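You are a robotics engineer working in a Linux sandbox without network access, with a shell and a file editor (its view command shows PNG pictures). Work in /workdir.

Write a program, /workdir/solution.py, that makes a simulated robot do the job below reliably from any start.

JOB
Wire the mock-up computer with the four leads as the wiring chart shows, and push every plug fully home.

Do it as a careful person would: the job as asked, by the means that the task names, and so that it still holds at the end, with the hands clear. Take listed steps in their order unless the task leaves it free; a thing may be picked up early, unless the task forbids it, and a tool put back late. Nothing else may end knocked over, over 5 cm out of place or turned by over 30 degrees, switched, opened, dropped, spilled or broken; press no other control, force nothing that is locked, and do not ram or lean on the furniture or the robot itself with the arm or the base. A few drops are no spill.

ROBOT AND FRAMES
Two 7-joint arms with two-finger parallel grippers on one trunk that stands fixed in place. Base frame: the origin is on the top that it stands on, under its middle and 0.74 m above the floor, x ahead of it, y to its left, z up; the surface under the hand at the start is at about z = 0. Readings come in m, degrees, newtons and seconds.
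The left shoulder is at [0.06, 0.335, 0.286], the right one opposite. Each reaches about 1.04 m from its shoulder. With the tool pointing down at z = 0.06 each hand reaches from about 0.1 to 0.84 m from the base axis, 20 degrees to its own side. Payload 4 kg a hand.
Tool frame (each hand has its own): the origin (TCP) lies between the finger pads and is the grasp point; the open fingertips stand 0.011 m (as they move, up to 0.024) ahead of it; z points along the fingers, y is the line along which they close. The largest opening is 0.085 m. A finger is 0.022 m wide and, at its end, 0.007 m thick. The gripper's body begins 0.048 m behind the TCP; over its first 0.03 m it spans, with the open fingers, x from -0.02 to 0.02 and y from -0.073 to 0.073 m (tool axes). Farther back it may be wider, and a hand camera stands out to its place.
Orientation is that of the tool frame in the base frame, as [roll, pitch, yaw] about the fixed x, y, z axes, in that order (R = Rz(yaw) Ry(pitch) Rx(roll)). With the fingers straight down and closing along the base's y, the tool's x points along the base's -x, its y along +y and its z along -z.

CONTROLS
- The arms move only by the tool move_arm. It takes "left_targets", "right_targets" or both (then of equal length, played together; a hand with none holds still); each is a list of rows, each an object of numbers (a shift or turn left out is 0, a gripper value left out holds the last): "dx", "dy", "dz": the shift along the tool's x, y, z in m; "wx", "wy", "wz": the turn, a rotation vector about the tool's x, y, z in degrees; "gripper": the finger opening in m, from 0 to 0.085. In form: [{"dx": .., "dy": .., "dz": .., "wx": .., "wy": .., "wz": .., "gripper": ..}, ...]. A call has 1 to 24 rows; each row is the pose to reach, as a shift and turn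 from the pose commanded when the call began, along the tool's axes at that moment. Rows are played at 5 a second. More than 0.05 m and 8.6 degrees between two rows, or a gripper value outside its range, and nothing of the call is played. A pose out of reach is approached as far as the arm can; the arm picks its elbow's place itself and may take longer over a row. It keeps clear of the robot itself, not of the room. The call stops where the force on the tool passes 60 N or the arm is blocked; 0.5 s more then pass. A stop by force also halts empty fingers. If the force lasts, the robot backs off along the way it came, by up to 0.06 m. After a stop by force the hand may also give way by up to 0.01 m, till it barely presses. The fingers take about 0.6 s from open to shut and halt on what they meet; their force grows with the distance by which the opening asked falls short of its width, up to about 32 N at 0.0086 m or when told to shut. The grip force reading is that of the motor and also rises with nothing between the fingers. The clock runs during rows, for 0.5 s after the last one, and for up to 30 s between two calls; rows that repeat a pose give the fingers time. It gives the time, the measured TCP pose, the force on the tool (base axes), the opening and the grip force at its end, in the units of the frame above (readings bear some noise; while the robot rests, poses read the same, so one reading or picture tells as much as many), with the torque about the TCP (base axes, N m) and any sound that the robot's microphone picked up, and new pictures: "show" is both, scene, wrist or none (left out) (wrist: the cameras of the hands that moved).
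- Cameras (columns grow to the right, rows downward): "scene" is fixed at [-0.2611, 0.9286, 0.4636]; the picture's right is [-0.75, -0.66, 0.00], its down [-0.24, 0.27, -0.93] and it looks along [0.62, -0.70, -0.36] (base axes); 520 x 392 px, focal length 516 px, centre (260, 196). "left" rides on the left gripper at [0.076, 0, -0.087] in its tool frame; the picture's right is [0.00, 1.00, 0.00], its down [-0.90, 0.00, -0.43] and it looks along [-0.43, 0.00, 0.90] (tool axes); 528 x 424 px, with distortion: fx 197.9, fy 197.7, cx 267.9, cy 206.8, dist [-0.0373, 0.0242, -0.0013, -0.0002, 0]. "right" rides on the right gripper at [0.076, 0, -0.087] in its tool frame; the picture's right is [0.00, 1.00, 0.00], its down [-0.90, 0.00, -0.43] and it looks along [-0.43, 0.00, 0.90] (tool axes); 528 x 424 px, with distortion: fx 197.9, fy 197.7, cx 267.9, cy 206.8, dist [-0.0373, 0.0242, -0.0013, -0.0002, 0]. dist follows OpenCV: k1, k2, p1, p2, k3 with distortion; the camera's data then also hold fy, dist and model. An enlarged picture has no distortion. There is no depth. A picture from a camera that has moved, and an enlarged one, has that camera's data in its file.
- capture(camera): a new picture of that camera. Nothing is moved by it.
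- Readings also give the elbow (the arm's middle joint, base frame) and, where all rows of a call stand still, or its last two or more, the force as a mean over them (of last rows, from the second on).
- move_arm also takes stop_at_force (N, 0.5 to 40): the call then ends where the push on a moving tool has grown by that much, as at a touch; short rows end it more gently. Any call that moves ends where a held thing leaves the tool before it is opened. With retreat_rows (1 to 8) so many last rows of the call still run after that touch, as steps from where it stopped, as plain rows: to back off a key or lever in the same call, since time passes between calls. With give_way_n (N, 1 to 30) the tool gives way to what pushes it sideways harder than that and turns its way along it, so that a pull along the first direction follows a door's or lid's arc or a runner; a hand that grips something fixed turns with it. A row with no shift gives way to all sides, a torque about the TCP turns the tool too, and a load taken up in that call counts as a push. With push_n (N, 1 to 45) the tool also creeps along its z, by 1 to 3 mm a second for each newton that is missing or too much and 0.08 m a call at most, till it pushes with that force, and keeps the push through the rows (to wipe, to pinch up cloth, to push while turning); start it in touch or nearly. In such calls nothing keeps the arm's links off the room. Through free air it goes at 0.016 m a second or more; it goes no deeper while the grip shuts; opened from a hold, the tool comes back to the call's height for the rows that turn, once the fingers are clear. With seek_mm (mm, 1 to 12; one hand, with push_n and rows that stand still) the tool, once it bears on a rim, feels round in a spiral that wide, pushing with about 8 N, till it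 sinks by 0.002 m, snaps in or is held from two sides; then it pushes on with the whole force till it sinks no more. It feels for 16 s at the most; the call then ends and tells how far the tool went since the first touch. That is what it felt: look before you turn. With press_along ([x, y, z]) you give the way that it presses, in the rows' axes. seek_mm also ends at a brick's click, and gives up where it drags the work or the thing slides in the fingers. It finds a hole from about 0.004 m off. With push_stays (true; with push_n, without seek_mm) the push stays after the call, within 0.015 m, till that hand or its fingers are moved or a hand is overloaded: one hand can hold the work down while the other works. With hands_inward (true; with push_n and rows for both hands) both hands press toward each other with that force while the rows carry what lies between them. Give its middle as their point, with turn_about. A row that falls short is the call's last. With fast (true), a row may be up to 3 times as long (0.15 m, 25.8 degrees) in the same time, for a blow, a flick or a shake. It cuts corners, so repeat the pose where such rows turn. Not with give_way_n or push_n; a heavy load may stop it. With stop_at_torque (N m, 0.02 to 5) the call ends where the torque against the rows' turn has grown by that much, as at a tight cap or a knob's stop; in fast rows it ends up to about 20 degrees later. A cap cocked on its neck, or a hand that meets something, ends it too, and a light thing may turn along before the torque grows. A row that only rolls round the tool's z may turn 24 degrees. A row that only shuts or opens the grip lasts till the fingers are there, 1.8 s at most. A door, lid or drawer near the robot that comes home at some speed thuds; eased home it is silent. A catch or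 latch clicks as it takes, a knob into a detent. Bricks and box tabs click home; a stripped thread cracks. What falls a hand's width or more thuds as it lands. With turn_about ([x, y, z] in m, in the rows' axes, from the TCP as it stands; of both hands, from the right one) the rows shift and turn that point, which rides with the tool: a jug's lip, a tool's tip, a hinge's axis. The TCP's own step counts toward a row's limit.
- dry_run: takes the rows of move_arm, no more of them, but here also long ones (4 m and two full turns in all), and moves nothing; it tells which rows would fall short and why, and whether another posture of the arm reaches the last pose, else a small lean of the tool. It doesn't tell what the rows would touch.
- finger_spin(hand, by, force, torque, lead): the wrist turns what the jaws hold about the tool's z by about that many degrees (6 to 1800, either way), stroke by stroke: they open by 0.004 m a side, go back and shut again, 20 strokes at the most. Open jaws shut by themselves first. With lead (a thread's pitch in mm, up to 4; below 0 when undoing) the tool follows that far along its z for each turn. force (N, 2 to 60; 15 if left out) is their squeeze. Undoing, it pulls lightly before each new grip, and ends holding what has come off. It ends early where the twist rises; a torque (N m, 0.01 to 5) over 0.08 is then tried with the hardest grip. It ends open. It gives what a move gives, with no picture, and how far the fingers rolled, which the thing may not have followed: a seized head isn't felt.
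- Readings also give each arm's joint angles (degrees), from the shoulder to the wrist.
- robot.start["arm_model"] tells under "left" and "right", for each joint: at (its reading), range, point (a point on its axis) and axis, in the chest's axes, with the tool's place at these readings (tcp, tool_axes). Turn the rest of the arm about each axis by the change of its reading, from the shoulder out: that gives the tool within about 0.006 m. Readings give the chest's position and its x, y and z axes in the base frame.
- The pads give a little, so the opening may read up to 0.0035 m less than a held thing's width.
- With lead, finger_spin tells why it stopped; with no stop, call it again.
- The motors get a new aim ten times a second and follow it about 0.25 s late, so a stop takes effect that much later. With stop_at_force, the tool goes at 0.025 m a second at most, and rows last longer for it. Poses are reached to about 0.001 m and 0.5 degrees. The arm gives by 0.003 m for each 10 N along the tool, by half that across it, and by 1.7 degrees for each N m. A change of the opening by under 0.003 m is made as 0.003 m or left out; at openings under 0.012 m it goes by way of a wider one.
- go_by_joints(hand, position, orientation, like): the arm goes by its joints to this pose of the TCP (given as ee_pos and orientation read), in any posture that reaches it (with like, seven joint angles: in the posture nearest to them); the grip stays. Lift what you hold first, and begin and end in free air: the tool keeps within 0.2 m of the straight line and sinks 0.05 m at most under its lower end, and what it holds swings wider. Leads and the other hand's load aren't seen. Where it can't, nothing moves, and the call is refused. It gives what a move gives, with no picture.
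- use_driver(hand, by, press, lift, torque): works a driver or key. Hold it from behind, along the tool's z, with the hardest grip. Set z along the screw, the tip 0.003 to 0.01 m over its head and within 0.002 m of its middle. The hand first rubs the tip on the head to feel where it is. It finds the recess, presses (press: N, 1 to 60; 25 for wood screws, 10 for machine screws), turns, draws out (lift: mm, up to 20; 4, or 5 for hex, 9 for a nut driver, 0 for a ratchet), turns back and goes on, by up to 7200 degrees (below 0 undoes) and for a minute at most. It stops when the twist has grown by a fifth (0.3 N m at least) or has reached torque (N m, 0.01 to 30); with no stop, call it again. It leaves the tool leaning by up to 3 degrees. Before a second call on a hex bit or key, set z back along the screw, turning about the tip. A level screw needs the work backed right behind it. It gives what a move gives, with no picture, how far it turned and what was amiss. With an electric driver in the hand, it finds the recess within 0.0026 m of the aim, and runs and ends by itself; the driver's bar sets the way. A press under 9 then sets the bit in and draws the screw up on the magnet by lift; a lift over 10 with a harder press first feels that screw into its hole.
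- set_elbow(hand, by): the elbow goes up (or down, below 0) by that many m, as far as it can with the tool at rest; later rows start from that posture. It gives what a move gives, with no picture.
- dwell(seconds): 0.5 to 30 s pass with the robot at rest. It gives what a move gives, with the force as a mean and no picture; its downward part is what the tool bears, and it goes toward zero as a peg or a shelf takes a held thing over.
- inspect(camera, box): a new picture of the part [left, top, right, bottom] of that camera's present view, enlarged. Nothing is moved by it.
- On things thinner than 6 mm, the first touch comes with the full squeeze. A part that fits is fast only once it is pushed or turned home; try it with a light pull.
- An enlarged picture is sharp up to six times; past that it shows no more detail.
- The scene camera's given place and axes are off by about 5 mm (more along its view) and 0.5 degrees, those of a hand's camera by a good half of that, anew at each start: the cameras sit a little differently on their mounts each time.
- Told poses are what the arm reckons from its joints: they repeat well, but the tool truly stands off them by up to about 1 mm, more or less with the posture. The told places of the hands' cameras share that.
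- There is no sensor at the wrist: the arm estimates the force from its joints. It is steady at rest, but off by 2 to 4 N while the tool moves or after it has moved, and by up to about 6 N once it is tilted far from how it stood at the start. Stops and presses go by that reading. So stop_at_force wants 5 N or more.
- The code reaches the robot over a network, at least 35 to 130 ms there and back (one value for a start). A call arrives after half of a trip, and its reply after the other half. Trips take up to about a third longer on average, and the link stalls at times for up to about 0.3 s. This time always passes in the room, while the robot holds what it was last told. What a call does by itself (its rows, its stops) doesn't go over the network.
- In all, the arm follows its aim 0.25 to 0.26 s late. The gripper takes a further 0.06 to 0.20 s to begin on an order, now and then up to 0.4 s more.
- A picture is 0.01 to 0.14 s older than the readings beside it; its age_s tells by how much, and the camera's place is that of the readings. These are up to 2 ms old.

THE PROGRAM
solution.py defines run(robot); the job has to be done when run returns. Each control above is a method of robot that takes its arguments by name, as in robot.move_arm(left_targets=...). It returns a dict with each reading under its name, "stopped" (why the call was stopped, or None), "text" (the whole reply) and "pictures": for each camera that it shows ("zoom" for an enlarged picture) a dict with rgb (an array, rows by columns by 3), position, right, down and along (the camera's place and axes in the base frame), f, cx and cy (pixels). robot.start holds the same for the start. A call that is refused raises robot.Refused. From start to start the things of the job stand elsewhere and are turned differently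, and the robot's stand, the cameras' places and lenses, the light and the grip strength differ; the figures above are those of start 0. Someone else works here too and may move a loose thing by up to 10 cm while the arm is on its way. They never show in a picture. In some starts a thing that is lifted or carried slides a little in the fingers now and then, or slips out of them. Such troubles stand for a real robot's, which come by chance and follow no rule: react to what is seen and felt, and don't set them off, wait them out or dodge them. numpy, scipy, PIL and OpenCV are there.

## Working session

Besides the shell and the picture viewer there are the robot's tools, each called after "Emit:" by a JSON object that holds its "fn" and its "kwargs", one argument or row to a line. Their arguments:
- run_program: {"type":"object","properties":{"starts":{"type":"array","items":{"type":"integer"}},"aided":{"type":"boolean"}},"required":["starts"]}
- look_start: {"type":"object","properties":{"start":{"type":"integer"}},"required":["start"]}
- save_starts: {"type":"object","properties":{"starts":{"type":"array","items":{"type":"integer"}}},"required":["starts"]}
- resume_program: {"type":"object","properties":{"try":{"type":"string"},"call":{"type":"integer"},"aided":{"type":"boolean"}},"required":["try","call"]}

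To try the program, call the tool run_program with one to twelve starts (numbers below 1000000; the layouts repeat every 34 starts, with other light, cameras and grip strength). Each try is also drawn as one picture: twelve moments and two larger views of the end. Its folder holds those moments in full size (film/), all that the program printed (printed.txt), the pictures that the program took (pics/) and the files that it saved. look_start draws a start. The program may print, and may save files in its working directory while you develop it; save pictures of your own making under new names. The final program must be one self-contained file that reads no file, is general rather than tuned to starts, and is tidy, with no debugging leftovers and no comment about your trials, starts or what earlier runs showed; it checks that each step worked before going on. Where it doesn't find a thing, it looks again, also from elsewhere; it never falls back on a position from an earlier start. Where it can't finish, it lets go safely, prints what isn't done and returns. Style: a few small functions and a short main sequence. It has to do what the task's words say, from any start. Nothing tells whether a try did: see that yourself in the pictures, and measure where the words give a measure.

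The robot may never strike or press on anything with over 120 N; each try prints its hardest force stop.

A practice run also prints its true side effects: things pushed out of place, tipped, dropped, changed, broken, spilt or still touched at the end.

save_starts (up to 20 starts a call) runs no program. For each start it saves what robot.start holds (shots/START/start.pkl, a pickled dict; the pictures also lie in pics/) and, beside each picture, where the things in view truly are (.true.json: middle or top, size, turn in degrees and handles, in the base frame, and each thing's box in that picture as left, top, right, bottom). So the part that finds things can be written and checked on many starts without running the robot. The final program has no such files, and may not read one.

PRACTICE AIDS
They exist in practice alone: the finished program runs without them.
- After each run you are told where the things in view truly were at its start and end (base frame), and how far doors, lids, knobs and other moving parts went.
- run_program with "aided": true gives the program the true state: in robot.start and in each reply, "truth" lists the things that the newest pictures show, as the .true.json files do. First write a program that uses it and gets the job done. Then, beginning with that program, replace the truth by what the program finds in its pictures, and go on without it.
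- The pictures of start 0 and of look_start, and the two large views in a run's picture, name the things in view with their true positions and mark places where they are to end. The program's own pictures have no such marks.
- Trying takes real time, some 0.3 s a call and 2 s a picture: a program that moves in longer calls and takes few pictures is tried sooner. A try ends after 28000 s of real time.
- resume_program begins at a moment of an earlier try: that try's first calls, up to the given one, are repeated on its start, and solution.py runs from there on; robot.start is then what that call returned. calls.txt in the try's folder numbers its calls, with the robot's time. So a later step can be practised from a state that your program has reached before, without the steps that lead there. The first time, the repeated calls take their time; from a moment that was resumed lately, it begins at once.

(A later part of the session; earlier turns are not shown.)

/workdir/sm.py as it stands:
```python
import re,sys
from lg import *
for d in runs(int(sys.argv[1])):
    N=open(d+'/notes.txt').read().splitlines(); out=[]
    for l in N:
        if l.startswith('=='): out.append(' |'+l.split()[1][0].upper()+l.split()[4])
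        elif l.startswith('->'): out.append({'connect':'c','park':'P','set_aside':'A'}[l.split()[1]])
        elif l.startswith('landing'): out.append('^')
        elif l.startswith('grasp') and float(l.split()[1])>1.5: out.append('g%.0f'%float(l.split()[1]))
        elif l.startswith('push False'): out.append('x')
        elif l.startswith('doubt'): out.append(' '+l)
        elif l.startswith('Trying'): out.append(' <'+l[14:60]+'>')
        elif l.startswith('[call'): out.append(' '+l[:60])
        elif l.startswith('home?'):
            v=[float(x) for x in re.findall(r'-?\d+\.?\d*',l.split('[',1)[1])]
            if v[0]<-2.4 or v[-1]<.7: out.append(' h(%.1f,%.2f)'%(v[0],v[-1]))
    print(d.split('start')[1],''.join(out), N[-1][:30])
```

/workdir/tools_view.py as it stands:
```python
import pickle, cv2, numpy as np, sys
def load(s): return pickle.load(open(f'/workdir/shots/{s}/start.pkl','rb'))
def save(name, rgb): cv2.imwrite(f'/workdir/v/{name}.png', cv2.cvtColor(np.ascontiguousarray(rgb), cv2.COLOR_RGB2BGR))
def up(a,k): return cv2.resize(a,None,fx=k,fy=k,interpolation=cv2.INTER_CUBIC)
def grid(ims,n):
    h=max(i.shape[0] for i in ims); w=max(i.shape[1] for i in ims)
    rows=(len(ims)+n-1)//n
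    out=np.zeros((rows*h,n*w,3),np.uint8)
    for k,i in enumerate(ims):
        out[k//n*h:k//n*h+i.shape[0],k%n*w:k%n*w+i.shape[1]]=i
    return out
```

Emit:
{"fn": "run_program", "kwargs": {
  "starts": [65,66,34,35,37,43,46,49],
  "aided": true
}}

```text
start 65: the program ran to its end; ended at 1276 s after 633 calls; force stops 0; side effects: none; picture: runs/024_start65/film.png
truly, at the start (base frame, m): yellow video lead middle [0.207, 0.214, 0.003]; yellow video plug middle [0.305, 0.255, 0.006], turned -85.0 degrees; yellow video plug middle [0.311, 0.192, 0.006], turned -85.0 degrees; red power lead middle [0.245, 0.091, 0.003]; red power plug middle [0.336, 0.147, 0.006], turned -76.0 degrees; red power plug middle [0.352, 0.085, 0.006], turned -76.0 degrees; green audio lead middle [0.2, -0.034, 0.003]; green audio plug middle [0.296, 0.013, 0.006], turned -79.0 degrees; green audio plug middle [0.309, -0.044, 0.006], turned -81.0 degrees; blue usb lead middle [0.265, -0.145, 0.003]; blue usb plug middle [0.371, -0.156, 0.005], turned -112.0 degrees; blue usb plug middle [0.347, -0.215, 0.005], turned -113.0 degrees; wiring chart middle [0.598, 0.035, 0.255], turned -90.0 degrees; green key switch middle [0.255, -0.318, 0.019], turned -90.0 degrees; yellow keycap middle [0.36, -0.34, 0.016], turned -90.0 degrees; red keycap middle [0.31, -0.34, 0.016], turned -90.0 degrees
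truly, at the end (base frame, m): yellow video lead middle [0.207, 0.214, 0.003]; yellow video plug middle [0.305, 0.255, 0.006], turned -85.0 degrees; yellow video plug middle [0.311, 0.192, 0.006], turned -85.0 degrees; red power lead middle [0.245, 0.091, 0.003]; red power plug middle [0.336, 0.147, 0.006], turned -76.0 degrees; red power plug middle [0.352, 0.085, 0.006], turned -76.0 degrees; green audio lead middle [0.2, -0.034, 0.003]; green audio plug middle [0.296, 0.013, 0.006], turned -79.0 degrees; green audio plug middle [0.309, -0.044, 0.006], turned -81.0 degrees; blue usb lead middle [0.308, -0.317, 0.033]; blue usb plug middle [0.374, -0.247, 0.009], turned 41.0 degrees; blue usb plug middle [0.384, -0.253, 0.013], turned 40.0 degrees; yellow keycap middle [0.36, -0.34, 0.016], turned -90.0 degrees; red keycap middle [0.31, -0.34, 0.016], turned -90.0 degrees; green keycap middle [0.36, -0.39, 0.016], turned -90.0 degrees; green key switch middle [0.255, -0.318, 0.019], turned -90.0 degrees
e blue plug is not where it was seen.
Trying again: the blue plug is not where it was seen.
Trying again: the blue plug is not where it was seen.
Trying again: the blue plug is not where it was seen.
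Trying again: the blue plug is not where it was seen.
Trying again: the blue plug is not where it was seen.
Trying again: the blue plug is not where it was seen.
Trying again: the blue plug is not where it was seen.
Trying again: the blue plug is not where it was seen.
Trying again: the blue plug is not where it was seen.
Trying again: the blue plug is not where it was seen.
Trying again: the blue plug is not where it was seen.
Trying again: the blue plug is not where it was seen.
Trying again: the blue plug is not where it was seen.
Trying again: the blue plug is not where it was seen.
Trying again: the blue plug is not where it was seen.
Trying again: the blue plug is not where it was seen.
Trying again: the blue plug is not where it was seen.
Trying again: the blue plug is not where it was seen.
Trying again: the blue plug is not where it was seen.
Trying again: the blue plug is not where it was seen.
Trying again: the blue plug is not where it was seen.
Trying again: the blue plug is not where it was seen.
Trying again: the blue plug is not where it was seen.
Trying again: the blue plug is not where it was seen.
Trying again: the blue plug is not where it was seen.
Trying again: the blue plug is not where it was seen.
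Trying again: the blue plug is not where it was seen.
Trying again: the blue plug is not where it was seen.
Trying again: the blue plug is not where it was seen.
Trying again: the blue plug is not where it was seen.
Trying again: the blue plug is not where it was seen.
Trying again: the blue plug is not where it was seen.
Trying again: the blue plug is not where it was seen.
Trying again: the blue plug is not where it was seen.
Trying again: the blue plug is not where it was seen.
Trying again: the blue plug is not where it was seen.
Trying again: the blue plug is not where it was seen.
Trying again: the blue plug is not where it was seen.
Trying again: the blue plug is not where it was seen.
Trying again: the blue plug is not where it was seen.
Trying again: the blue plug is not where it was seen.
Trying again: the blue plug is not where it was seen.
Trying again: the blue plug is not where it was seen.
Not done: no plug is home in DRIVE DATA, MONITOR IN, COMPUTER VIDEO, COMPUTER USB, BATTERY OUT, COMPUTER POWER, COMPUTER SOUND, SPEAKER IN.

start 66: the program ran to its end; ended at 665 s after 448 calls; force stops 0; side effects: none; picture: runs/024_start66/film.png
truly, at the start (base frame, m): yellow video lead middle [0.235, 0.496, 0.003]; yellow video plug middle [0.342, 0.492, 0.006], turned -110.0 degrees; yellow video plug middle [0.32, 0.431, 0.006], turned -110.0 degrees; red power lead middle [0.25, 0.307, 0.003]; red power plug middle [0.339, 0.366, 0.006], turned -74.0 degrees; red power plug middle [0.356, 0.304, 0.006], turned -74.0 degrees; green audio lead middle [0.208, 0.227, 0.003]; green audio plug middle [0.317, 0.234, 0.006], turned -103.0 degrees; green audio plug middle [0.303, 0.172, 0.006], turned -103.0 degrees; blue usb lead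 middle [0.226, 0.081, 0.003]; blue usb plug middle [0.328, 0.111, 0.005], turned -91.0 degrees; blue usb plug middle [0.327, 0.047, 0.005], turned -91.0 degrees; yellow keycap middle [0.36, -0.09, 0.016], turned -90.0 degrees; red keycap middle [0.31, -0.09, 0.016], turned -90.0 degrees; green key switch middle [0.255, -0.068, 0.019], turned -90.0 degrees; red key switch middle [0.255, -0.095, 0.019], turned -90.0 degrees
truly, at the end (base frame, m): yellow video lead middle [0.315, 0.224, 0.017]; yellow video plug middle [0.405, 0.317, 0.034], turned -90.0 degrees; yellow video plug middle [0.404, 0.129, 0.034], turned -90.0 degrees; red power lead middle [0.309, 0.462, 0.017]; red power plug middle [0.405, 0.53, 0.033], turned -90.0 degrees; red power plug middle [0.405, 0.393, 0.034], turned -90.0 degrees; green audio lead middle [0.325, 0.126, 0.017]; green audio plug middle [0.407, 0.241, 0.034], turned -90.0 degrees; green audio plug middle [0.407, 0.009, 0.034], turned -91.0 degrees; blue usb lead middle [0.307, 0.408, 0.02]; blue usb plug middle [0.405, 0.355, 0.034], turned 90.0 degrees; blue usb plug middle [0.405, 0.463, 0.033], turned 90.0 degrees; wiring chart middle [0.598, 0.285, 0.255], turned -90.0 degrees
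Trying again: injected drop.
Trying again: the fingers did not close on the plug.
Trying again: the fingers did not close on the plug.
All eight plugs are home.

start 34: the program ran to its end; ended at 762 s after 476 calls; force stops 0; side effects: none; picture: runs/024_start34/film.png
truly, at the start (base frame, m): yellow video lead middle [0.269, 0.594, 0.003]; yellow video plug middle [0.371, 0.626, 0.006], turned -90.0 degrees; yellow video plug middle [0.371, 0.562, 0.006], turned -90.0 degrees; red power lead middle [0.216, 0.496, 0.003]; red power plug middle [0.322, 0.488, 0.006], turned -110.0 degrees; red power plug middle [0.301, 0.431, 0.006], turned -116.0 degrees; green audio lead middle [0.259, 0.402, 0.003]; green audio plug middle [0.366, 0.378, 0.006], turned -120.0 degrees; green audio plug middle [0.333, 0.323, 0.006], turned -120.0 degrees; blue usb lead middle [0.251, 0.23, 0.003]; blue usb plug middle [0.354, 0.204, 0.005], turned -121.0 degrees; blue usb plug middle [0.321, 0.149, 0.005], turned -121.0 degrees; wiring chart middle [0.598, 0.385, 0.255], turned -90.0 degrees; yellow keycap middle [0.36, 0.01, 0.016], turned -90.0 degrees; red keycap middle [0.31, 0.01, 0.016], turned -90.0 degrees; green keycap middle [0.36, -0.04, 0.016], turned -90.0 degrees
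truly, at the end (base frame, m): yellow video lead middle [0.315, 0.323, 0.017]; yellow video plug middle [0.405, 0.417, 0.034], turned -90.0 degrees; yellow video plug middle [0.404, 0.229, 0.034], turned -91.0 degrees; red power lead middle [0.309, 0.562, 0.018]; red power plug middle [0.405, 0.63, 0.034], turned -90.0 degrees; red power plug middle [0.405, 0.493, 0.034], turned -90.0 degrees; green audio lead middle [0.329, 0.227, 0.018]; green audio plug middle [0.407, 0.109, 0.034], turned -165.0 degrees; green audio plug middle [0.407, 0.341, 0.034], turned 90.0 degrees; blue usb lead middle [0.308, 0.507, 0.016]; blue usb plug middle [0.405, 0.563, 0.034], turned -90.0 degrees; blue usb plug middle [0.405, 0.455, 0.034], turned -90.0 degrees; wiring chart middle [0.598, 0.385, 0.255], turned -90.0 degrees; card cage middle [0.29, -0.62, 0.058], turned -90.0 degrees; blue kit board middle [0.305, -0.62, 0.012], turned -90.0 degrees; oak retaining bar middle [0.39, -0.62, 0.015], turned -90.0 degrees
Trying again: injected drop.
Trying again: something is in the way of the fingers.
Trying again: something is in the way of the fingers.
Trying again: injected drop.
All eight plugs are home.

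start 35: the program ran to its end; ended at 1069 s after 772 calls; force stops 0; side effects: none; picture: runs/024_start35/film.png
truly, at the start (base frame, m): yellow video lead middle [0.21, 0.575, 0.004]; yellow video plug middle [0.322, 0.556, 0.006], turned -116.0 degrees; yellow video plug middle [0.264, 0.48, 0.006], turned -131.0 degrees; red power lead middle [0.264, 0.496, 0.003]; red power plug middle [0.368, 0.506, 0.006], turned -107.0 degrees; red power plug middle [0.359, 0.441, 0.006], turned -102.0 degrees; green audio lead middle [0.194, 0.257, 0.003]; green audio plug middle [0.282, 0.321, 0.006], turned -71.0 degrees; green audio plug middle [0.303, 0.26, 0.006], turned -71.0 degrees; blue usb lead middle [0.215, 0.14, 0.003]; blue usb plug middle [0.317, 0.17, 0.005], turned -91.0 degrees; blue usb plug middle [0.316, 0.106, 0.005], turned -91.0 degrees; wiring chart middle [0.598, 0.335, 0.255], turned -90.0 degrees; yellow keycap middle [0.36, -0.04, 0.016], turned -90.0 degrees; red keycap middle [0.31, -0.04, 0.016], turned -90.0 degrees; green key switch middle [0.255, -0.018, 0.019], turned -90.0 degrees
truly, at the end (base frame, m): yellow video lead middle [0.315, 0.274, 0.016]; yellow video plug middle [0.404, 0.367, 0.034], turned -89.0 degrees; yellow video plug middle [0.405, 0.179, 0.033], turned -90.0 degrees; red power lead middle [0.309, 0.513, 0.021]; red power plug middle [0.405, 0.58, 0.033], turned -90.0 degrees; red power plug middle [0.405, 0.443, 0.033], turned -90.0 degrees; green audio lead middle [0.327, 0.176, 0.027]; green audio plug middle [0.407, 0.291, 0.034], turned -109.0 degrees; green audio plug middle [0.407, 0.059, 0.034], turned 89.0 degrees; blue usb lead middle [0.307, 0.459, 0.022]; blue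 usb plug middle [0.405, 0.405, 0.034], turned 90.0 degrees; blue usb plug middle [0.405, 0.513, 0.034], turned 90.0 degrees; wiring chart middle [0.598, 0.335, 0.255], turned -90.0 degrees; card cage middle [0.29, -0.67, 0.058], turned -90.0 degrees; blue kit board middle [0.305, -0.67, 0.012], turned -90.0 degrees
Trying again: injected drop.
Trying again: injected drop.
Trying again: the red plug does not go into BATTERY OUT.
Trying again: the red plug did not stay in COMPUTER POWER.
Trying again: the lead did not come free.
Trying again: the red plug did not stay in COMPUTER POWER.
All eight plugs are home.

start 37: the program ran to its end; ended at 1101 s after 901 calls; force stops 0; side effects: none; picture: runs/024_start37/film.png
truly, at the start (base frame, m): yellow video lead middle [0.183, 0.153, 0.004]; yellow video plug middle [0.245, 0.239, 0.006], turned -52.0 degrees; yellow video plug middle [0.281, 0.195, 0.006], turned -52.0 degrees; red power lead middle [0.223, 0.108, 0.004]; red power plug middle [0.331, 0.131, 0.006], turned -92.0 degrees; red power plug middle [0.318, 0.067, 0.006], turned -93.0 degrees; green audio lead middle [0.248, -0.025, 0.004]; green audio plug middle [0.355, 0.003, 0.006], turned -92.0 degrees; green audio plug middle [0.35, -0.06, 0.006], turned -94.0 degrees; blue usb lead middle [0.184, -0.078, 0.005]; blue usb plug middle [0.284, -0.104, 0.005], turned -121.0 degrees; blue usb plug middle [0.257, -0.158, 0.005], turned -121.0 degrees; wiring chart middle [0.598, 0.035, 0.255], turned -90.0 degrees; yellow keycap middle [0.36, -0.34, 0.016], turned -90.0 degrees
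truly, at the end (base frame, m): yellow video lead middle [0.316, -0.028, 0.017]; yellow video plug middle [0.405, 0.067, 0.034], turned -90.0 degrees; yellow video plug middle [0.405, -0.121, 0.034], turned -90.0 degrees; red power lead middle [0.309, 0.212, 0.018]; red power plug middle [0.405, 0.28, 0.034], turned -90.0 degrees; red power plug middle [0.405, 0.143, 0.034], turned -90.0 degrees; green audio lead middle [0.325, -0.125, 0.017]; green audio plug middle [0.407, -0.009, 0.034], turned -90.0 degrees; green audio plug middle [0.407, -0.241, 0.034], turned -90.0 degrees; blue usb lead middle [0.189, 0.213, 0.004]; blue usb plug middle [0.3, 0.206, 0.007], turned -108.0 degrees; blue usb plug middle [0.26, 0.133, 0.005], turned -118.0 degrees; keypad case middle [0.305, -0.52, 0.027], turned -90.0 degrees; wiring chart middle [0.598, 0.035, 0.255], turned -90.0 degrees; yellow key switch middle [0.255, -0.399, 0.019], turned -90.0 degrees; teal kit board middle [0.305, -0.52, 0.008], turned -90.0 degrees
Trying again: injected drop.
Trying again: the hand did not get over the plug.
Trying again: the green plug is not where it was seen.
Trying again: the hand did not get over the plug.
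Trying again: the green plug is not where it was seen.
Trying again: the green plug is not where it was seen.
Trying again: the green plug is not where it was seen.
Trying again: the green plug is not where it was seen.
Trying again: the green plug is not where it was seen.
Trying again: the green plug is not where it was seen.
Trying again: the hand did not get over the plug.
Trying again: the hand did not get over the plug.
Trying again: the green plug is not where it was seen.
Trying again: the hand did not get over the plug.
Trying again: the hand did not get over the plug.
Trying again: the hand did not get over the plug.
Trying again: the hand did not get over the plug.
Trying again: the green plug is not where it was seen.
Trying again: the green plug is not where it was seen.
Trying again: the green plug is not where it was seen.
Trying again: the hand did not get over the plug.
Trying again: the hand did not get over the plug.
Trying again: the hand did not get over the plug.
Trying again: the hand did not get over the plug.
Trying again: the hand did not get over the plug.
Trying again: the green plug is not where it was seen.
Trying again: the hand did not get over the plug.
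Trying again: the hand did not get over the plug.
Trying again: the green plug is not where it was seen.
Trying again: the hand did not get over the plug.
Trying again: the blue plug is not where it was seen.
Trying again: the green plug is not where it was seen.
Trying again: the hand did not get over the plug.
Trying again: the hand did not get over the plug.
Trying again: the hand did not get over the plug.
Trying again: the green plug is not where it was seen.
Trying again: the green plug is not where it was seen.
LIMIT

start 43: the program ran to its end; ended at 560 s after 384 calls; force stops 0; side effects: none; picture: runs/024_start43/film.png
truly, at the start (base frame, m): yellow video lead middle [0.192, 0.419, 0.003]; yellow video plug middle [0.299, 0.42, 0.006], turned -107.0 degrees; yellow video plug middle [0.28, 0.359, 0.006], turned -107.0 degrees; red power lead middle [0.194, 0.22, 0.003]; red power plug middle [0.289, 0.268, 0.006], turned -80.0 degrees; red power plug middle [0.3, 0.205, 0.006], turned -80.0 degrees; green audio lead middle [0.217, 0.083, 0.003]; green audio plug middle [0.314, 0.133, 0.006], turned -80.0 degrees; green audio plug middle [0.325, 0.07, 0.006], turned -80.0 degrees; blue usb lead middle [0.246, -0.06, 0.003]; blue usb plug middle [0.339, -0.009, 0.005], turned -79.0 degrees; blue usb plug middle [0.352, -0.072, 0.005], turned -79.0 degrees; wiring chart middle [0.6, 0.176, 0.255], turned -91.0 degrees; yellow keycap middle [0.36, -0.19, 0.016], turned -90.0 degrees; red keycap middle [0.31, -0.19, 0.016], turned -90.0 degrees; green key switch middle [0.255, -0.168, 0.019], turned -90.0 degrees
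truly, at the end (base frame, m): yellow video lead middle [0.316, 0.124, 0.017]; yellow video plug middle [0.405, 0.217, 0.034], turned -90.0 degrees; yellow video plug middle [0.405, 0.029, 0.034], turned -90.0 degrees; red power lead middle [0.31, 0.36, 0.015]; red power plug middle [0.405, 0.43, 0.034], turned -90.0 degrees; red power plug middle [0.405, 0.293, 0.033], turned -90.0 degrees; green audio lead middle [0.325, 0.025, 0.018]; green audio plug middle [0.407, 0.141, 0.034], turned -89.0 degrees; green audio plug middle [0.407, -0.091, 0.034], turned -90.0 degrees; blue usb lead middle [0.307, 0.31, 0.02]; blue usb plug middle [0.405, 0.255, 0.034], turned 90.0 degrees; blue usb plug middle [0.405, 0.363, 0.034], turned 90.0 degrees; wiring chart middle [0.6, 0.176, 0.255], turned -91.0 degrees; keypad case middle [0.305, -0.37, 0.027], turned -90.0 degrees; teal kit board middle [0.305, -0.37, 0.008], turned -90.0 degrees
Trying again: injected drop.
Trying again: injected drop.
All eight plugs are home.

start 46: the program ran to its end; ended at 644 s after 404 calls; force stops 0; side effects: none; picture: runs/024_start46/film.png
truly, at the start (base frame, m): yellow video lead middle [0.257, 0.225, 0.003]; yellow video plug middle [0.358, 0.261, 0.006], turned -88.0 degrees; yellow video plug middle [0.36, 0.197, 0.006], turned -88.0 degrees; red power lead middle [0.268, 0.136, 0.003]; red power plug middle [0.373, 0.157, 0.006], turned -96.0 degrees; red power plug middle [0.365, 0.093, 0.006], turned -96.0 degrees; green audio lead middle [0.164, 0.091, 0.003]; green audio plug middle [0.273, 0.091, 0.006], turned -103.0 degrees; green audio plug middle [0.254, 0.031, 0.006], turned -108.0 degrees; blue usb lead middle [0.167, -0.138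, 0.003]; blue usb plug middle [0.264, -0.094, 0.005], turned -83.0 degrees; blue usb plug middle [0.272, -0.158, 0.005], turned -83.0 degrees; wiring chart middle [0.598, 0.035, 0.255], turned -90.0 degrees; yellow keycap middle [0.36, -0.34, 0.016], turned -90.0 degrees; red keycap middle [0.31, -0.34, 0.016], turned -90.0 degrees; green key switch middle [0.255, -0.318, 0.019], turned -90.0 degrees
truly, at the end (base frame, m): yellow video lead middle [0.316, -0.027, 0.017]; yellow video plug middle [0.405, 0.067, 0.034], turned -90.0 degrees; yellow video plug middle [0.405, -0.121, 0.034], turned -90.0 degrees; red power lead middle [0.309, 0.212, 0.018]; red power plug middle [0.405, 0.28, 0.034], turned -90.0 degrees; red power plug middle [0.405, 0.143, 0.034], turned -90.0 degrees; green audio lead middle [0.326, -0.125, 0.017]; green audio plug middle [0.407, -0.009, 0.034], turned -90.0 degrees; green audio plug middle [0.407, -0.241, 0.034], turned -90.0 degrees; blue usb lead middle [0.307, 0.161, 0.016]; blue usb plug middle [0.405, 0.213, 0.034], turned -90.0 degrees; blue usb plug middle [0.405, 0.105, 0.034], turned -90.0 degrees; wiring chart middle [0.598, 0.035, 0.255], turned -90.0 degrees; keypad case middle [0.305, -0.52, 0.027], turned -90.0 degrees; yellow key switch middle [0.255, -0.399, 0.019], turned -90.0 degrees; teal kit board middle [0.305, -0.52, 0.008], turned -90.0 degrees
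Trying again: injected drop.
All eight plugs are home.

start 49: the program ran to its end; ended at 690 s after 432 calls; force stops 0; side effects: none; picture: runs/024_start49/film.png
truly, at the start (base frame, m): yellow video lead middle [0.142, 0.557, 0.003]; yellow video plug middle [0.248, 0.547, 0.006], turned -112.0 degrees; yellow video plug middle [0.223, 0.488, 0.006], turned -112.0 degrees; red power lead middle [0.214, 0.397, 0.003]; red power plug middle [0.31, 0.444, 0.006], turned -81.0 degrees; red power plug middle [0.319, 0.381, 0.006], turned -81.0 degrees; green audio lead middle [0.205, 0.238, 0.003]; green audio plug middle [0.311, 0.273, 0.006], turned -86.0 degrees; green audio plug middle [0.308, 0.209, 0.006], turned -87.0 degrees; blue usb lead middle [0.219, 0.191, 0.004]; blue usb plug middle [0.318, 0.155, 0.005], turned -125.0 degrees; blue usb plug middle [0.283, 0.103, 0.005], turned -128.0 degrees; wiring chart middle [0.548, 0.335, 0.255], turned -90.0 degrees; yellow keycap middle [0.31, -0.04, 0.016], turned -90.0 degrees; red keycap middle [0.26, -0.04, 0.016], turned -90.0 degrees; green keycap middle [0.31, -0.09, 0.016], turned -90.0 degrees
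truly, at the end (base frame, m): yellow video lead middle [0.266, 0.272, 0.02]; yellow video plug middle [0.355, 0.179, 0.034], turned 90.0 degrees; yellow video plug middle [0.355, 0.367, 0.034], turned 90.0 degrees; red power lead middle [0.259, 0.512, 0.018]; red power plug middle [0.355, 0.58, 0.034], turned -90.0 degrees; red power plug middle [0.355, 0.443, 0.034], turned -90.0 degrees; green audio lead middle [0.275, 0.175, 0.018]; green audio plug middle [0.357, 0.291, 0.034], turned -90.0 degrees; green audio plug middle [0.358, 0.059, 0.034], turned -90.0 degrees; blue usb lead middle [0.257, 0.457, 0.016]; blue usb plug middle [0.355, 0.513, 0.034], turned -90.0 degrees; blue usb plug middle [0.355, 0.405, 0.033], turned -90.0 degrees; wiring chart middle [0.548, 0.335, 0.255], turned -90.0 degrees; card cage middle [0.24, -0.67, 0.058], turned -90.0 degrees; blue kit board middle [0.255, -0.67, 0.012], turned -90.0 degrees; oak retaining bar middle [0.34, -0.67, 0.015], turned -90.0 degrees
Trying again: injected drop.
Trying again: injected drop.
All eight plugs are home.
```

```bash
cd /workdir && python sm.py 24 | cut -c1-600; cat ortho.py; cat lg.py off.py; grep -n -A22 INJECT runs/024_start65/notes.txt | cut -c1-200 | head -60
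```

```text
34  |B27P |G52c^ [call 67 ['heard: thud']] <injected drop.> |G74g3c [call 90 stopped: stopped in row 4 (left hand): the force on [call 92 stopped: stopped in row 3 (left hand): the force on <something is in the way of the fingers.> |G98g6g7P [call 114 stopped: stopped in row 5 (left hand): the force o [call 116 stopped: stopped in row 4 (left hand): the force o <something is in the way of the fingers.> |G122g4c^ [call 143 ['heard: thud']] <injected drop.> |G150c^ |G190c |Y226P |R251c |R286c |Y321c |Y355c |B390c^ |B428c All eight plugs are home.
35  |B27P [call 41 ['heard: thud']] <injected drop.> |B48P [call 63 ['heard: thud']] <injected drop.> |G70g6g6P |G101c |G138c |Y177c^ |Y216c |R251cxxxxxxxx [call 380 stopped: stopped in row 4 (left hand): the force o <the red plug does not go into BATTERY OUT.> |R386cxxxx h(-4.8,0.46) h(-11.0,0.49) h(-7.0,0.34) h(-12.2,0.51) h(4.4,0.27) h(-5.5,0.35) <the red plug did not stay in COMPUTER POWER.> doubt MONITOR IN True doubt COMPUTER POWER False h(-4.6,0.46) h(-11.1,0.48) h(-6.9,0.34) h(-12.1,0.51) h(4.9,0.30) h(-5.8,0.33) |R495g6g6P [call 514 stopped: stopped in row 1 (left hand): the held th <
37  |B27P [call 42 ['heard: thud']] <injected drop.> |G49c |G86c |Y123P |R148c |R183c |Y218c |Y253c |B289g3g3P [call 317 row 18 (row 18: joint 6, 7 at its end (1 is at the [call 319 row 1 (row 1: joint 6, 7 at its end (1 is at the s doubt MONITOR IN True [call 321 row 1 (row 1: joint 6, 7 at its end (1 is at the s doubt SPEAKER IN True [call 323 row 1 (row 1: joint 6, 7 at its end (1 is at the s |G324 [call 325 row 1 (row 1: joint 6, 7 at its end (1 is at the s [call 327 row 1 (row 1: joint 6, 7 at its end (1 is at the s [call 329 row 1 (row 1: joint 6, 7 at its end (1 is at the sg7A [call 331
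43  |B27P [call 42 ['heard: thud']] <injected drop.> |G49c |G86c |Y122P [call 137 ['heard: thud']] <injected drop.> |R144g6c^ |R190c |Y224c |Y262c |B297c^ |B336c All eight plugs are home.
46  |B27P [call 41 ['heard: thud']] <injected drop.> |B48P |G73c^ |G115c |Y152P |R177c |R212c |Y247c |Y283c |B318c^ |B357c All eight plugs are home.
49  |B27P |G52c |G88c |Y125P [call 139 ['heard: thud']] <injected drop.> |Y146P [call 160 ['heard: thud']] <injected drop.> |Y167g6g6P |R198c |R233c |Y268c^ |Y311c |B346c^ |B384c All eight plugs are home.
65  |B27P [call 41 ['heard: thud']] <injected drop.> |B48 [call 53 row 4 (row 4: joint 4 at its end (1 is at the shoul <the blue plug is not where it was seen.> |B60 [call 65 row 4 (row 4: joint 4 at its end (1 is at the shoul <the blue plug is not where it was seen.> |B72 [call 77 row 4 (row 4: joint 4 at its end (1 is at the shoul <the blue plug is not where it was seen.> |B84 [call 89 row 3 (row 3: joint 4 at its end (1 is at the shoul <the blue plug is not where it was seen.> |B96 [call 101 row 1 (row 1: joint 4 at its end (1 is at the shou <the blue plug is not where it was seen.> |B108 [
66  |B27P [call 42 ['heard: thud']] <injected drop.> |G49c |G86c |Y123P |R148c |R183c |Y218c |Y253c |B288g3g6c [call 304 stopped: stopped in row 4 (left hand): the force o <the fingers did not close on the plug.> |B311g6g3c <the fingers did not close on the plug.> |B334g6g6P |B365c |B400c All eight plugs are home.
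import sys,re
from lg import *
G=program(); View,sample,lattice,span=G['View'],G['sample'],G['lattice'],G['span']
def maps(d,a=0,b=9999,step=.0016):
    L=[e for e in log(d) if e['tag'] in('__init__','survey') and a<=e['call']<=b]
    N=open(d+'/notes.txt').read()
    r=re.findall(r'rig \[.*?\] \[ *([-\d.]+) +([-\d.]+)',N)[-1]; rig=np.array([float(r[0]),float(r[1]),0])/1000
    cells=lattice(span(.02,-.31,-step),span(.33,-.36,-step),.006); out=[]
    for e,f in zip(L[::2],L[1::2]):
        if e['at'][1]<f['at'][1]: e,f=f,e
        ims=[sample(np.float32(x['picture']['rgb']),View(x['picture'],x['mount']).project(cells+rig)) for x in (e,f)]
        im=np.ascontiguousarray(np.where(cells[...,1:2]>0,*ims).astype(np.uint8))
        c=((rig[1]+.33-.335)/step,(rig[0]+.02-.06)/step); cv2.circle(im,(int(c[0]),int(c[1])),int(.26/step),(255,255,255),1)
        call=max(e['call'],f['call']); m=re.search(r'== (\w+ [\w ]+?) call %d '%call,N)
        cv2.putText(im,'s%s %d %s'%(d.split('start')[1],call,m.group(1) if m else ''),(3,im.shape[0]-5),0,.45,(0,0,0),1); out.append(im)
    return out
if __name__=='__main__':
    ims=[]
    for arg in sys.argv[2:]:
        s,*ab=arg.split(':'); ims+=maps('runs/%03d_start%s'%(int(sys.argv[1]),s),*map(int,ab))
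    save('s',grid(ims,4)); print(len(ims))
import pickle,cv2,numpy as np,glob
from tools_view import save,grid
np.set_printoptions(precision=3,suppress=True,linewidth=200)
def log(d):
    L=[]
    with open(d+'/log.pkl','rb') as f:
        try:
            while True:
                x=pickle.load(f); L+=x if isinstance(x,list) else [x]
        except EOFError: pass
    for e in L:
        if 'picture' in e: e['picture']['rgb']=cv2.imdecode(e['picture']['rgb'],1)
    return L
def runs(n): return sorted(glob.glob('runs/%03d_start*'%n),key=lambda d:int(d.split('start')[1]))
def program():
    src=open('/workdir/solution.py').read().split('# ---- development')[0]
    g={'note':lambda *a:print(*a),'trace':[]}; exec(src,g); return g
import re,sys
from lg import *
G=program(); G['note']=lambda *a:None
Pose,View=G['Pose'],G['View']
class Fake:
    def __init__(s,pair): s.pair=list(pair); s.pose=None
    def travel(s,*a,**k): pass
    def look_at(s,*a):
        e=s.pair.pop(0); return View(e['picture'],e['mount'],e['wood'])
def rig_of(d):
    N=''.join(open(f).read() for f in glob.glob(d+'/notes.txt')+glob.glob(d+'/printed.txt'))
    r=re.findall(r'rig \[.*?\] \[ *([-\d.]+) +([-\d.]+)',N)[-1]
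    return Pose([float(r[0])/1000,float(r[1])/1000,0])
def surveys(d):
    L=[e for e in log(d) if e['tag'] in('__init__','survey')]
    for e,f in zip(L[::2],L[1::2]):
        if e['at'][1]<f['at'][1]: e,f=f,e
        yield e,f
def views(pair): return [View(e['picture'],e['mount'],e['wood']) for e in pair]
def bench(d,pair,wired=set()): return G['Bench'](views(pair),rig_of(d),set(wired))
COL={'yellow':(230,190,0),'red':(220,30,30),'green':(30,150,40),'blue':(40,80,230)}
def draw(b,k=1.3):
    im=np.full(b.cells.shape[:2]+(3,),235,np.uint8)
    for c in COL: im[b.maps[c]>.5]=COL[c]
    return cv2.resize(np.ascontiguousarray(im[::-1,::-1][:,40:-30]),None,fx=k,fy=k,interpolation=cv2.INTER_NEAREST)
18:INJECT top [ 0.402 -0.237 0.42 ]
19-[call 41 ['heard: thud']]
20-Trying again: injected drop.
21-seen green [-0.112 -0.082] 10 0.98
22-seen green [-0.126 -0.026] 10 0.96
23-seen red [-0.084 0.108] 10 0.96
24-seen red [-0.068 0.046] 10 0.96
25-seen yellow [-0.108 0.154] 0 0.98
26-seen yellow [-0.114 0.218] 0 0.97
27-seen blue [-0.03 -0.294] 50 0.71
28-seen blue [-0.044 -0.288] 40 0.69
29-== blue PARK call 48 t 92.8 {'green': ['blue'], 'red': ['yellow'], 'yellow': ['green', 'red'], 'blue': ['red', 'yellow']}
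30-ends [(0.29, -1, True), (0.3, 1, True)]
31-[call 53 row 4 (row 4: joint 4 at its end (1 is at the shoulder); short by 0.016 m and 0.0 degrees)]
32-close blue [ 387.4 -239.2 22.8] [ 5.1 -20.5 36.7] 0.28
33-Trying again: the blue plug is not where it was seen.
34-seen green [-0.126 -0.026] 10 1.0
35-seen green [-0.112 -0.082] 10 1.0
36-seen red [-0.066 0.048] 10 0.94
37-seen red [-0.082 0.11 ] 10 0.91
38-seen yellow [-0.114 0.218] 0 0.96
39-seen yellow [-0.108 0.156] 10 0.96
40-seen blue [-0.036 -0.286] 30 0.72
```

```bash
cd /workdir && grep -n -A70 INJECT runs/024_start37/notes.txt | grep -v "seen [ryb]" | cut -c1-220 | head -70
```

```text
18:INJECT high [ 0.281 -0.132 0.42 ]
19-[call 42 ['heard: thud']]
20-Trying again: injected drop.
21-seen green [-0.046 -0.116] 30 0.92
22-seen green [-0.066 -0.038] 30 0.89
29-== green WIRE call 49 t 95.2 {'green': [], 'red': ['yellow'], 'yellow': ['green', 'red'], 'blue': ['red', 'yellow']}
30-ends [(0.05, -1, False), (0.04, 1, False)]
31-close green [385.6 -75.6 5. ] [-5.4 0.5 26.2] 0.83
32-grasp 0.0 11.0 True (0, 0, 0, 0, 0)
33--> connect SPEAKER IN -1
34-took 11.1 [ 0.63 -0.121 0.013]
35-pivot [ 0.578 -0.628 -0.376] [0.007 0.967 0.027] 0.94
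36-aim (0, 0) [0. 0. 0.2] 0.96
37-push True 1.3/2(0,0) 3.0/4(0,0) 4.1/5(0,0) 8.1/4(0,0) 8.2/6(0,-4) 9.3/8(2,-2) 9.8/11(3,0) 10.4/13(2,0) 14.8/10(0,0)
38-home? SPEAKER IN [0.325 0.204 0.683] [-0.1 -1.5 -0.2] 0.95
39-seen green [-0.086 -0.094] 50 0.96
46-== green WIRE call 86 t 141.8 {'red': ['yellow'], 'yellow': ['red'], 'blue': ['red', 'yellow']}
47-ends [(0.0, 1, False)]
48-close green [342.9 -47.7 4.9] [-3.4 1. 50.5] 0.87
49-grasp 0.0 11.0 True (0, 0, 0, 0, 0)
50--> connect COMPUTER SOUND 1
51-took 11.1 [ 0.075 -0.223 0.066]
52-pivot [-0.202 -0.839 -0.15 ] [-0.046 0.41 0.024] 0.94
53-aim (0, 0) [-0. -0.2 0.1] 0.97
54-push True 1.2/1(0,0) 3.0/3(0,0) 4.4/5(-1,-2) 7.3/5(-1,-1) 8.4/8(0,0) 9.0/12(0,1) 9.8/14(1,1) 10.6/16(0,0) 14.3/13(-2,-1)
55-home? COMPUTER SOUND [-0.048 0.026 0.624] [-0.2 -1.3 0. ] 0.95
62-== yellow PARK call 123 t 188.1 {'red': ['yellow'], 'yellow': ['red'], 'blue': ['red', 'yellow']}
63-ends [(0.22, -1, True), (0.43, 1, True)]
64-close yellow [291.5 204.2 5.6] [ 5.3 0.9 38.4] 0.92
65-grasp 0.0 21.0 True (0, 0, 0, 0, 0)
66--> park MONITOR IN -1
67-took 21.2 [ 0.396 -0.057 -0.466]
68-parking cost 0.0
69-park yellow [-0.09 -0.15 0.006] [-0.12 -0.03 0.006] 0.0 -1
76-== red WIRE call 148 t 248.8 {'red': [], 'yellow': ['red'], 'blue': ['red']}
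77-ends [(0.21, -1, True), (0.03, 1, False)]
78-close red [359.9 123.3 5.1] [ 0.5 0.9 -42.6] 0.93
79-grasp 0.0 12.0 True (0, 0, 0, 0, 0)
80--> connect BATTERY OUT 1
81-took 12.0 [ 0.039 0.662 -0.16 ]
82-pivot [ 0.072 -0.62 0.096] [ 0.005 0.156 -0.419] 0.94
83-aim (0, 0) [0. 0. 0.3] 0.94
84-push True -0.1/3(0,0) 1.0/5(-3,-3) 2.5/7(-1,-2) 3.7/10(-1,1) 4.6/13(-2,0) 5.6/17(-1,4) 9.6/14(0,1)
85-home? BATTERY OUT [0.135 0.167 0.64 ] [ 0.3 -1.2 0. ] 0.95
```

```bash
cd /workdir && awk '/== blue PARK call 289/,0' runs/024_start37/notes.txt | head -40 | cut -c1-200; awk '$1>=295 && $1<=333' runs/024_start37/moves.txt | cut -c1-200; python ortho.py 24 65:20:70 37:280:330 35:40:100 35:245:700 66:280:370 34:50:150
```

```text
296 439 travel<look_closely<choose_end [290 -117 114] [0 0 0] q[34 49 -52 90 -137 -63 -97] f[-1 -1 2] o85.3  
298 440 travel<look_closely<choose_end [200 -168 113] [0 0 0] q[46 51 -52 87 -137 -64 -107] f[-2 -2 0] o85.3  
300 442 travel<look_closely<choose_end [290 -216 114] [0 0 0] q[45 58 -50 68 -137 -73 -94] f[-2 -1 -2] o85.3  
302 448 travel<take [183 -154 117] [0 0 -99] q[40 59 -72 90 -122 -74 -21] f[-1 -2 1] o24.8  
303 450 take [183 -153 42] [0 0 -99] q[42 65 -66 94 -115 -67 -26] f[-2 -2 0] o24.8  
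304 451 take [184 -153 42] [0 0 -99] q[41 65 -67 94 -116 -67 -25] f[-2 -1 0] o24.8  
305 452 take [183 -153 27] [0 0 -99] q[42 66 -65 94 -114 -66 -26] f[-2 -2 0] o24.8  
306 454 squeeze<take [183 -153 27] [0 0 -99] q[42 66 -65 94 -114 -66 -26] f[-2 -2 1] o17.2  
307 460 fly<fly<park [183 -153 98] [0 0 -99] q[41 60 -69 91 -121 -72 -22] f[-1 -2 -1] o17.2  
308 474 fly<fly<park [280 -94 419] [3 -5 -100] q[26 39 -88 62 -135 -104 5] f[-1 -2 -1] o16.8  
309 478 travel<fly<fly<park [342 114 420] [0 0 -180] q[-15 37 -106 78 -142 -108 99] f[-1 -2 0] o17.2  
310 483 fly<fly<park [319 260 80] [0 0 180] q[-36 62 -90 135 -111 -70 85] f[0 -3 0] o17.2  
311 484 put_down<park [320 260 81] [0 0 180] q[-36 62 -90 135 -111 -70 85] f[0 -3 0] o17.2  
312 485 travel<put_down<park [299 205 77] [0 0 180] q[-23 61 -88 136 -110 -68 73] f[0 0 -1] o16.8  
313 486 put_down<park [299 206 42] [0 0 -180] q[-21 64 -81 138 -102 -65 68] f[-3 -1 0] o16.8  
314 488 put_down<park [299 205 27] [0 0 180] q[-20 66 -79 138 -99 -65 67] f[-1 -2 -1] o16.8  
315 489 squeeze<let_go [299 205 27] [0 0 180] q[-20 66 -79 138 -99 -65 67] f[-1 -2 -1] o24.8  
316 491 let_go [299 206 130] [0 0 180] q[-28 55 -96 131 -121 -72 80] f[-2 -2 0] o24.8  
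317 495 travel<survey<look_around [311 205 208] [0 0 63] q[-13 80 -132 122 -125 -117 176] f[-2 -1 0] o84.8 row 18 (row 18: joint 6 7 at its end (1 is at the shoulder); short by 0.003 m and 3.0 degrees
319 496 travel<survey<look_around [309 195 209] [0 0 62] q[-11 79 -131 121 -124 -117 176] f[-1 -2 0] o84.8 row 1 (row 1: joint 6 7 at its end (1 is at the shoulder); short by 0.019 m and 4.0 degrees) 
321 497 travel<plug_in_socket<is_home< [309 191 207] [0 0 61] q[-10 79 -131 122 -124 -118 176] f[0 -1 0] o50.0 row 1 (row 1: joint 6 7 at its end (1 is at the shoulder); short by 0.025 m and 5.0 degre
323 498 travel<plug_in_socket<is_home< [309 182 204] [0 0 60] q[-9 79 -130 121 -123 -117 176] f[-1 -1 -1] o50.0 row 1 (row 1: joint 6 7 at its end (1 is at the shoulder); short by 0.019 m and 3.0 degr
325 501 travel<look_closely<choose_end [308 181 205] [0 0 60] q[-9 79 -130 121 -123 -117 176] f[0 -1 -1] o50.0 row 1 (row 1: joint 6 7 at its end (1 is at the shoulder); short by 0.017 m and 5.0 degre
327 502 travel<look_closely<choose_end [307 178 203] [0 0 60] q[-8 80 -130 121 -122 -117 175] f[0 -1 -1] o50.0 row 1 (row 1: joint 6 7 at its end (1 is at the shoulder); short by 0.017 m and 5.0 degre
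329 503 travel<look_closely<choose_end [306 176 202] [-1 -1 59] q[-7 80 -130 122 -122 -117 175] f[-1 -1 -1] o50.0 row 1 (row 1: joint 6 7 at its end (1 is at the shoulder); short by 0.027 m and 6.0 de
331 507 travel<take [306 174 201] [-1 -1 59] q[-7 80 -130 122 -122 -117 176] f[-2 -2 -1] o12.0 row 1 (row 1: joint 6 7 at its end (1 is at the shoulder); short by 0.015 m and 4.0 degrees) 
332 509 squeeze<let_go [306 174 201] [-1 -1 59] q[-7 80 -130 122 -122 -117 176] f[-2 -2 -1] o19.9  
333 510 let_go [306 174 201] [-1 -1 59] q[-7 80 -130 122 -122 -117 176] f[-2 -2 -1] o19.9  
24
```

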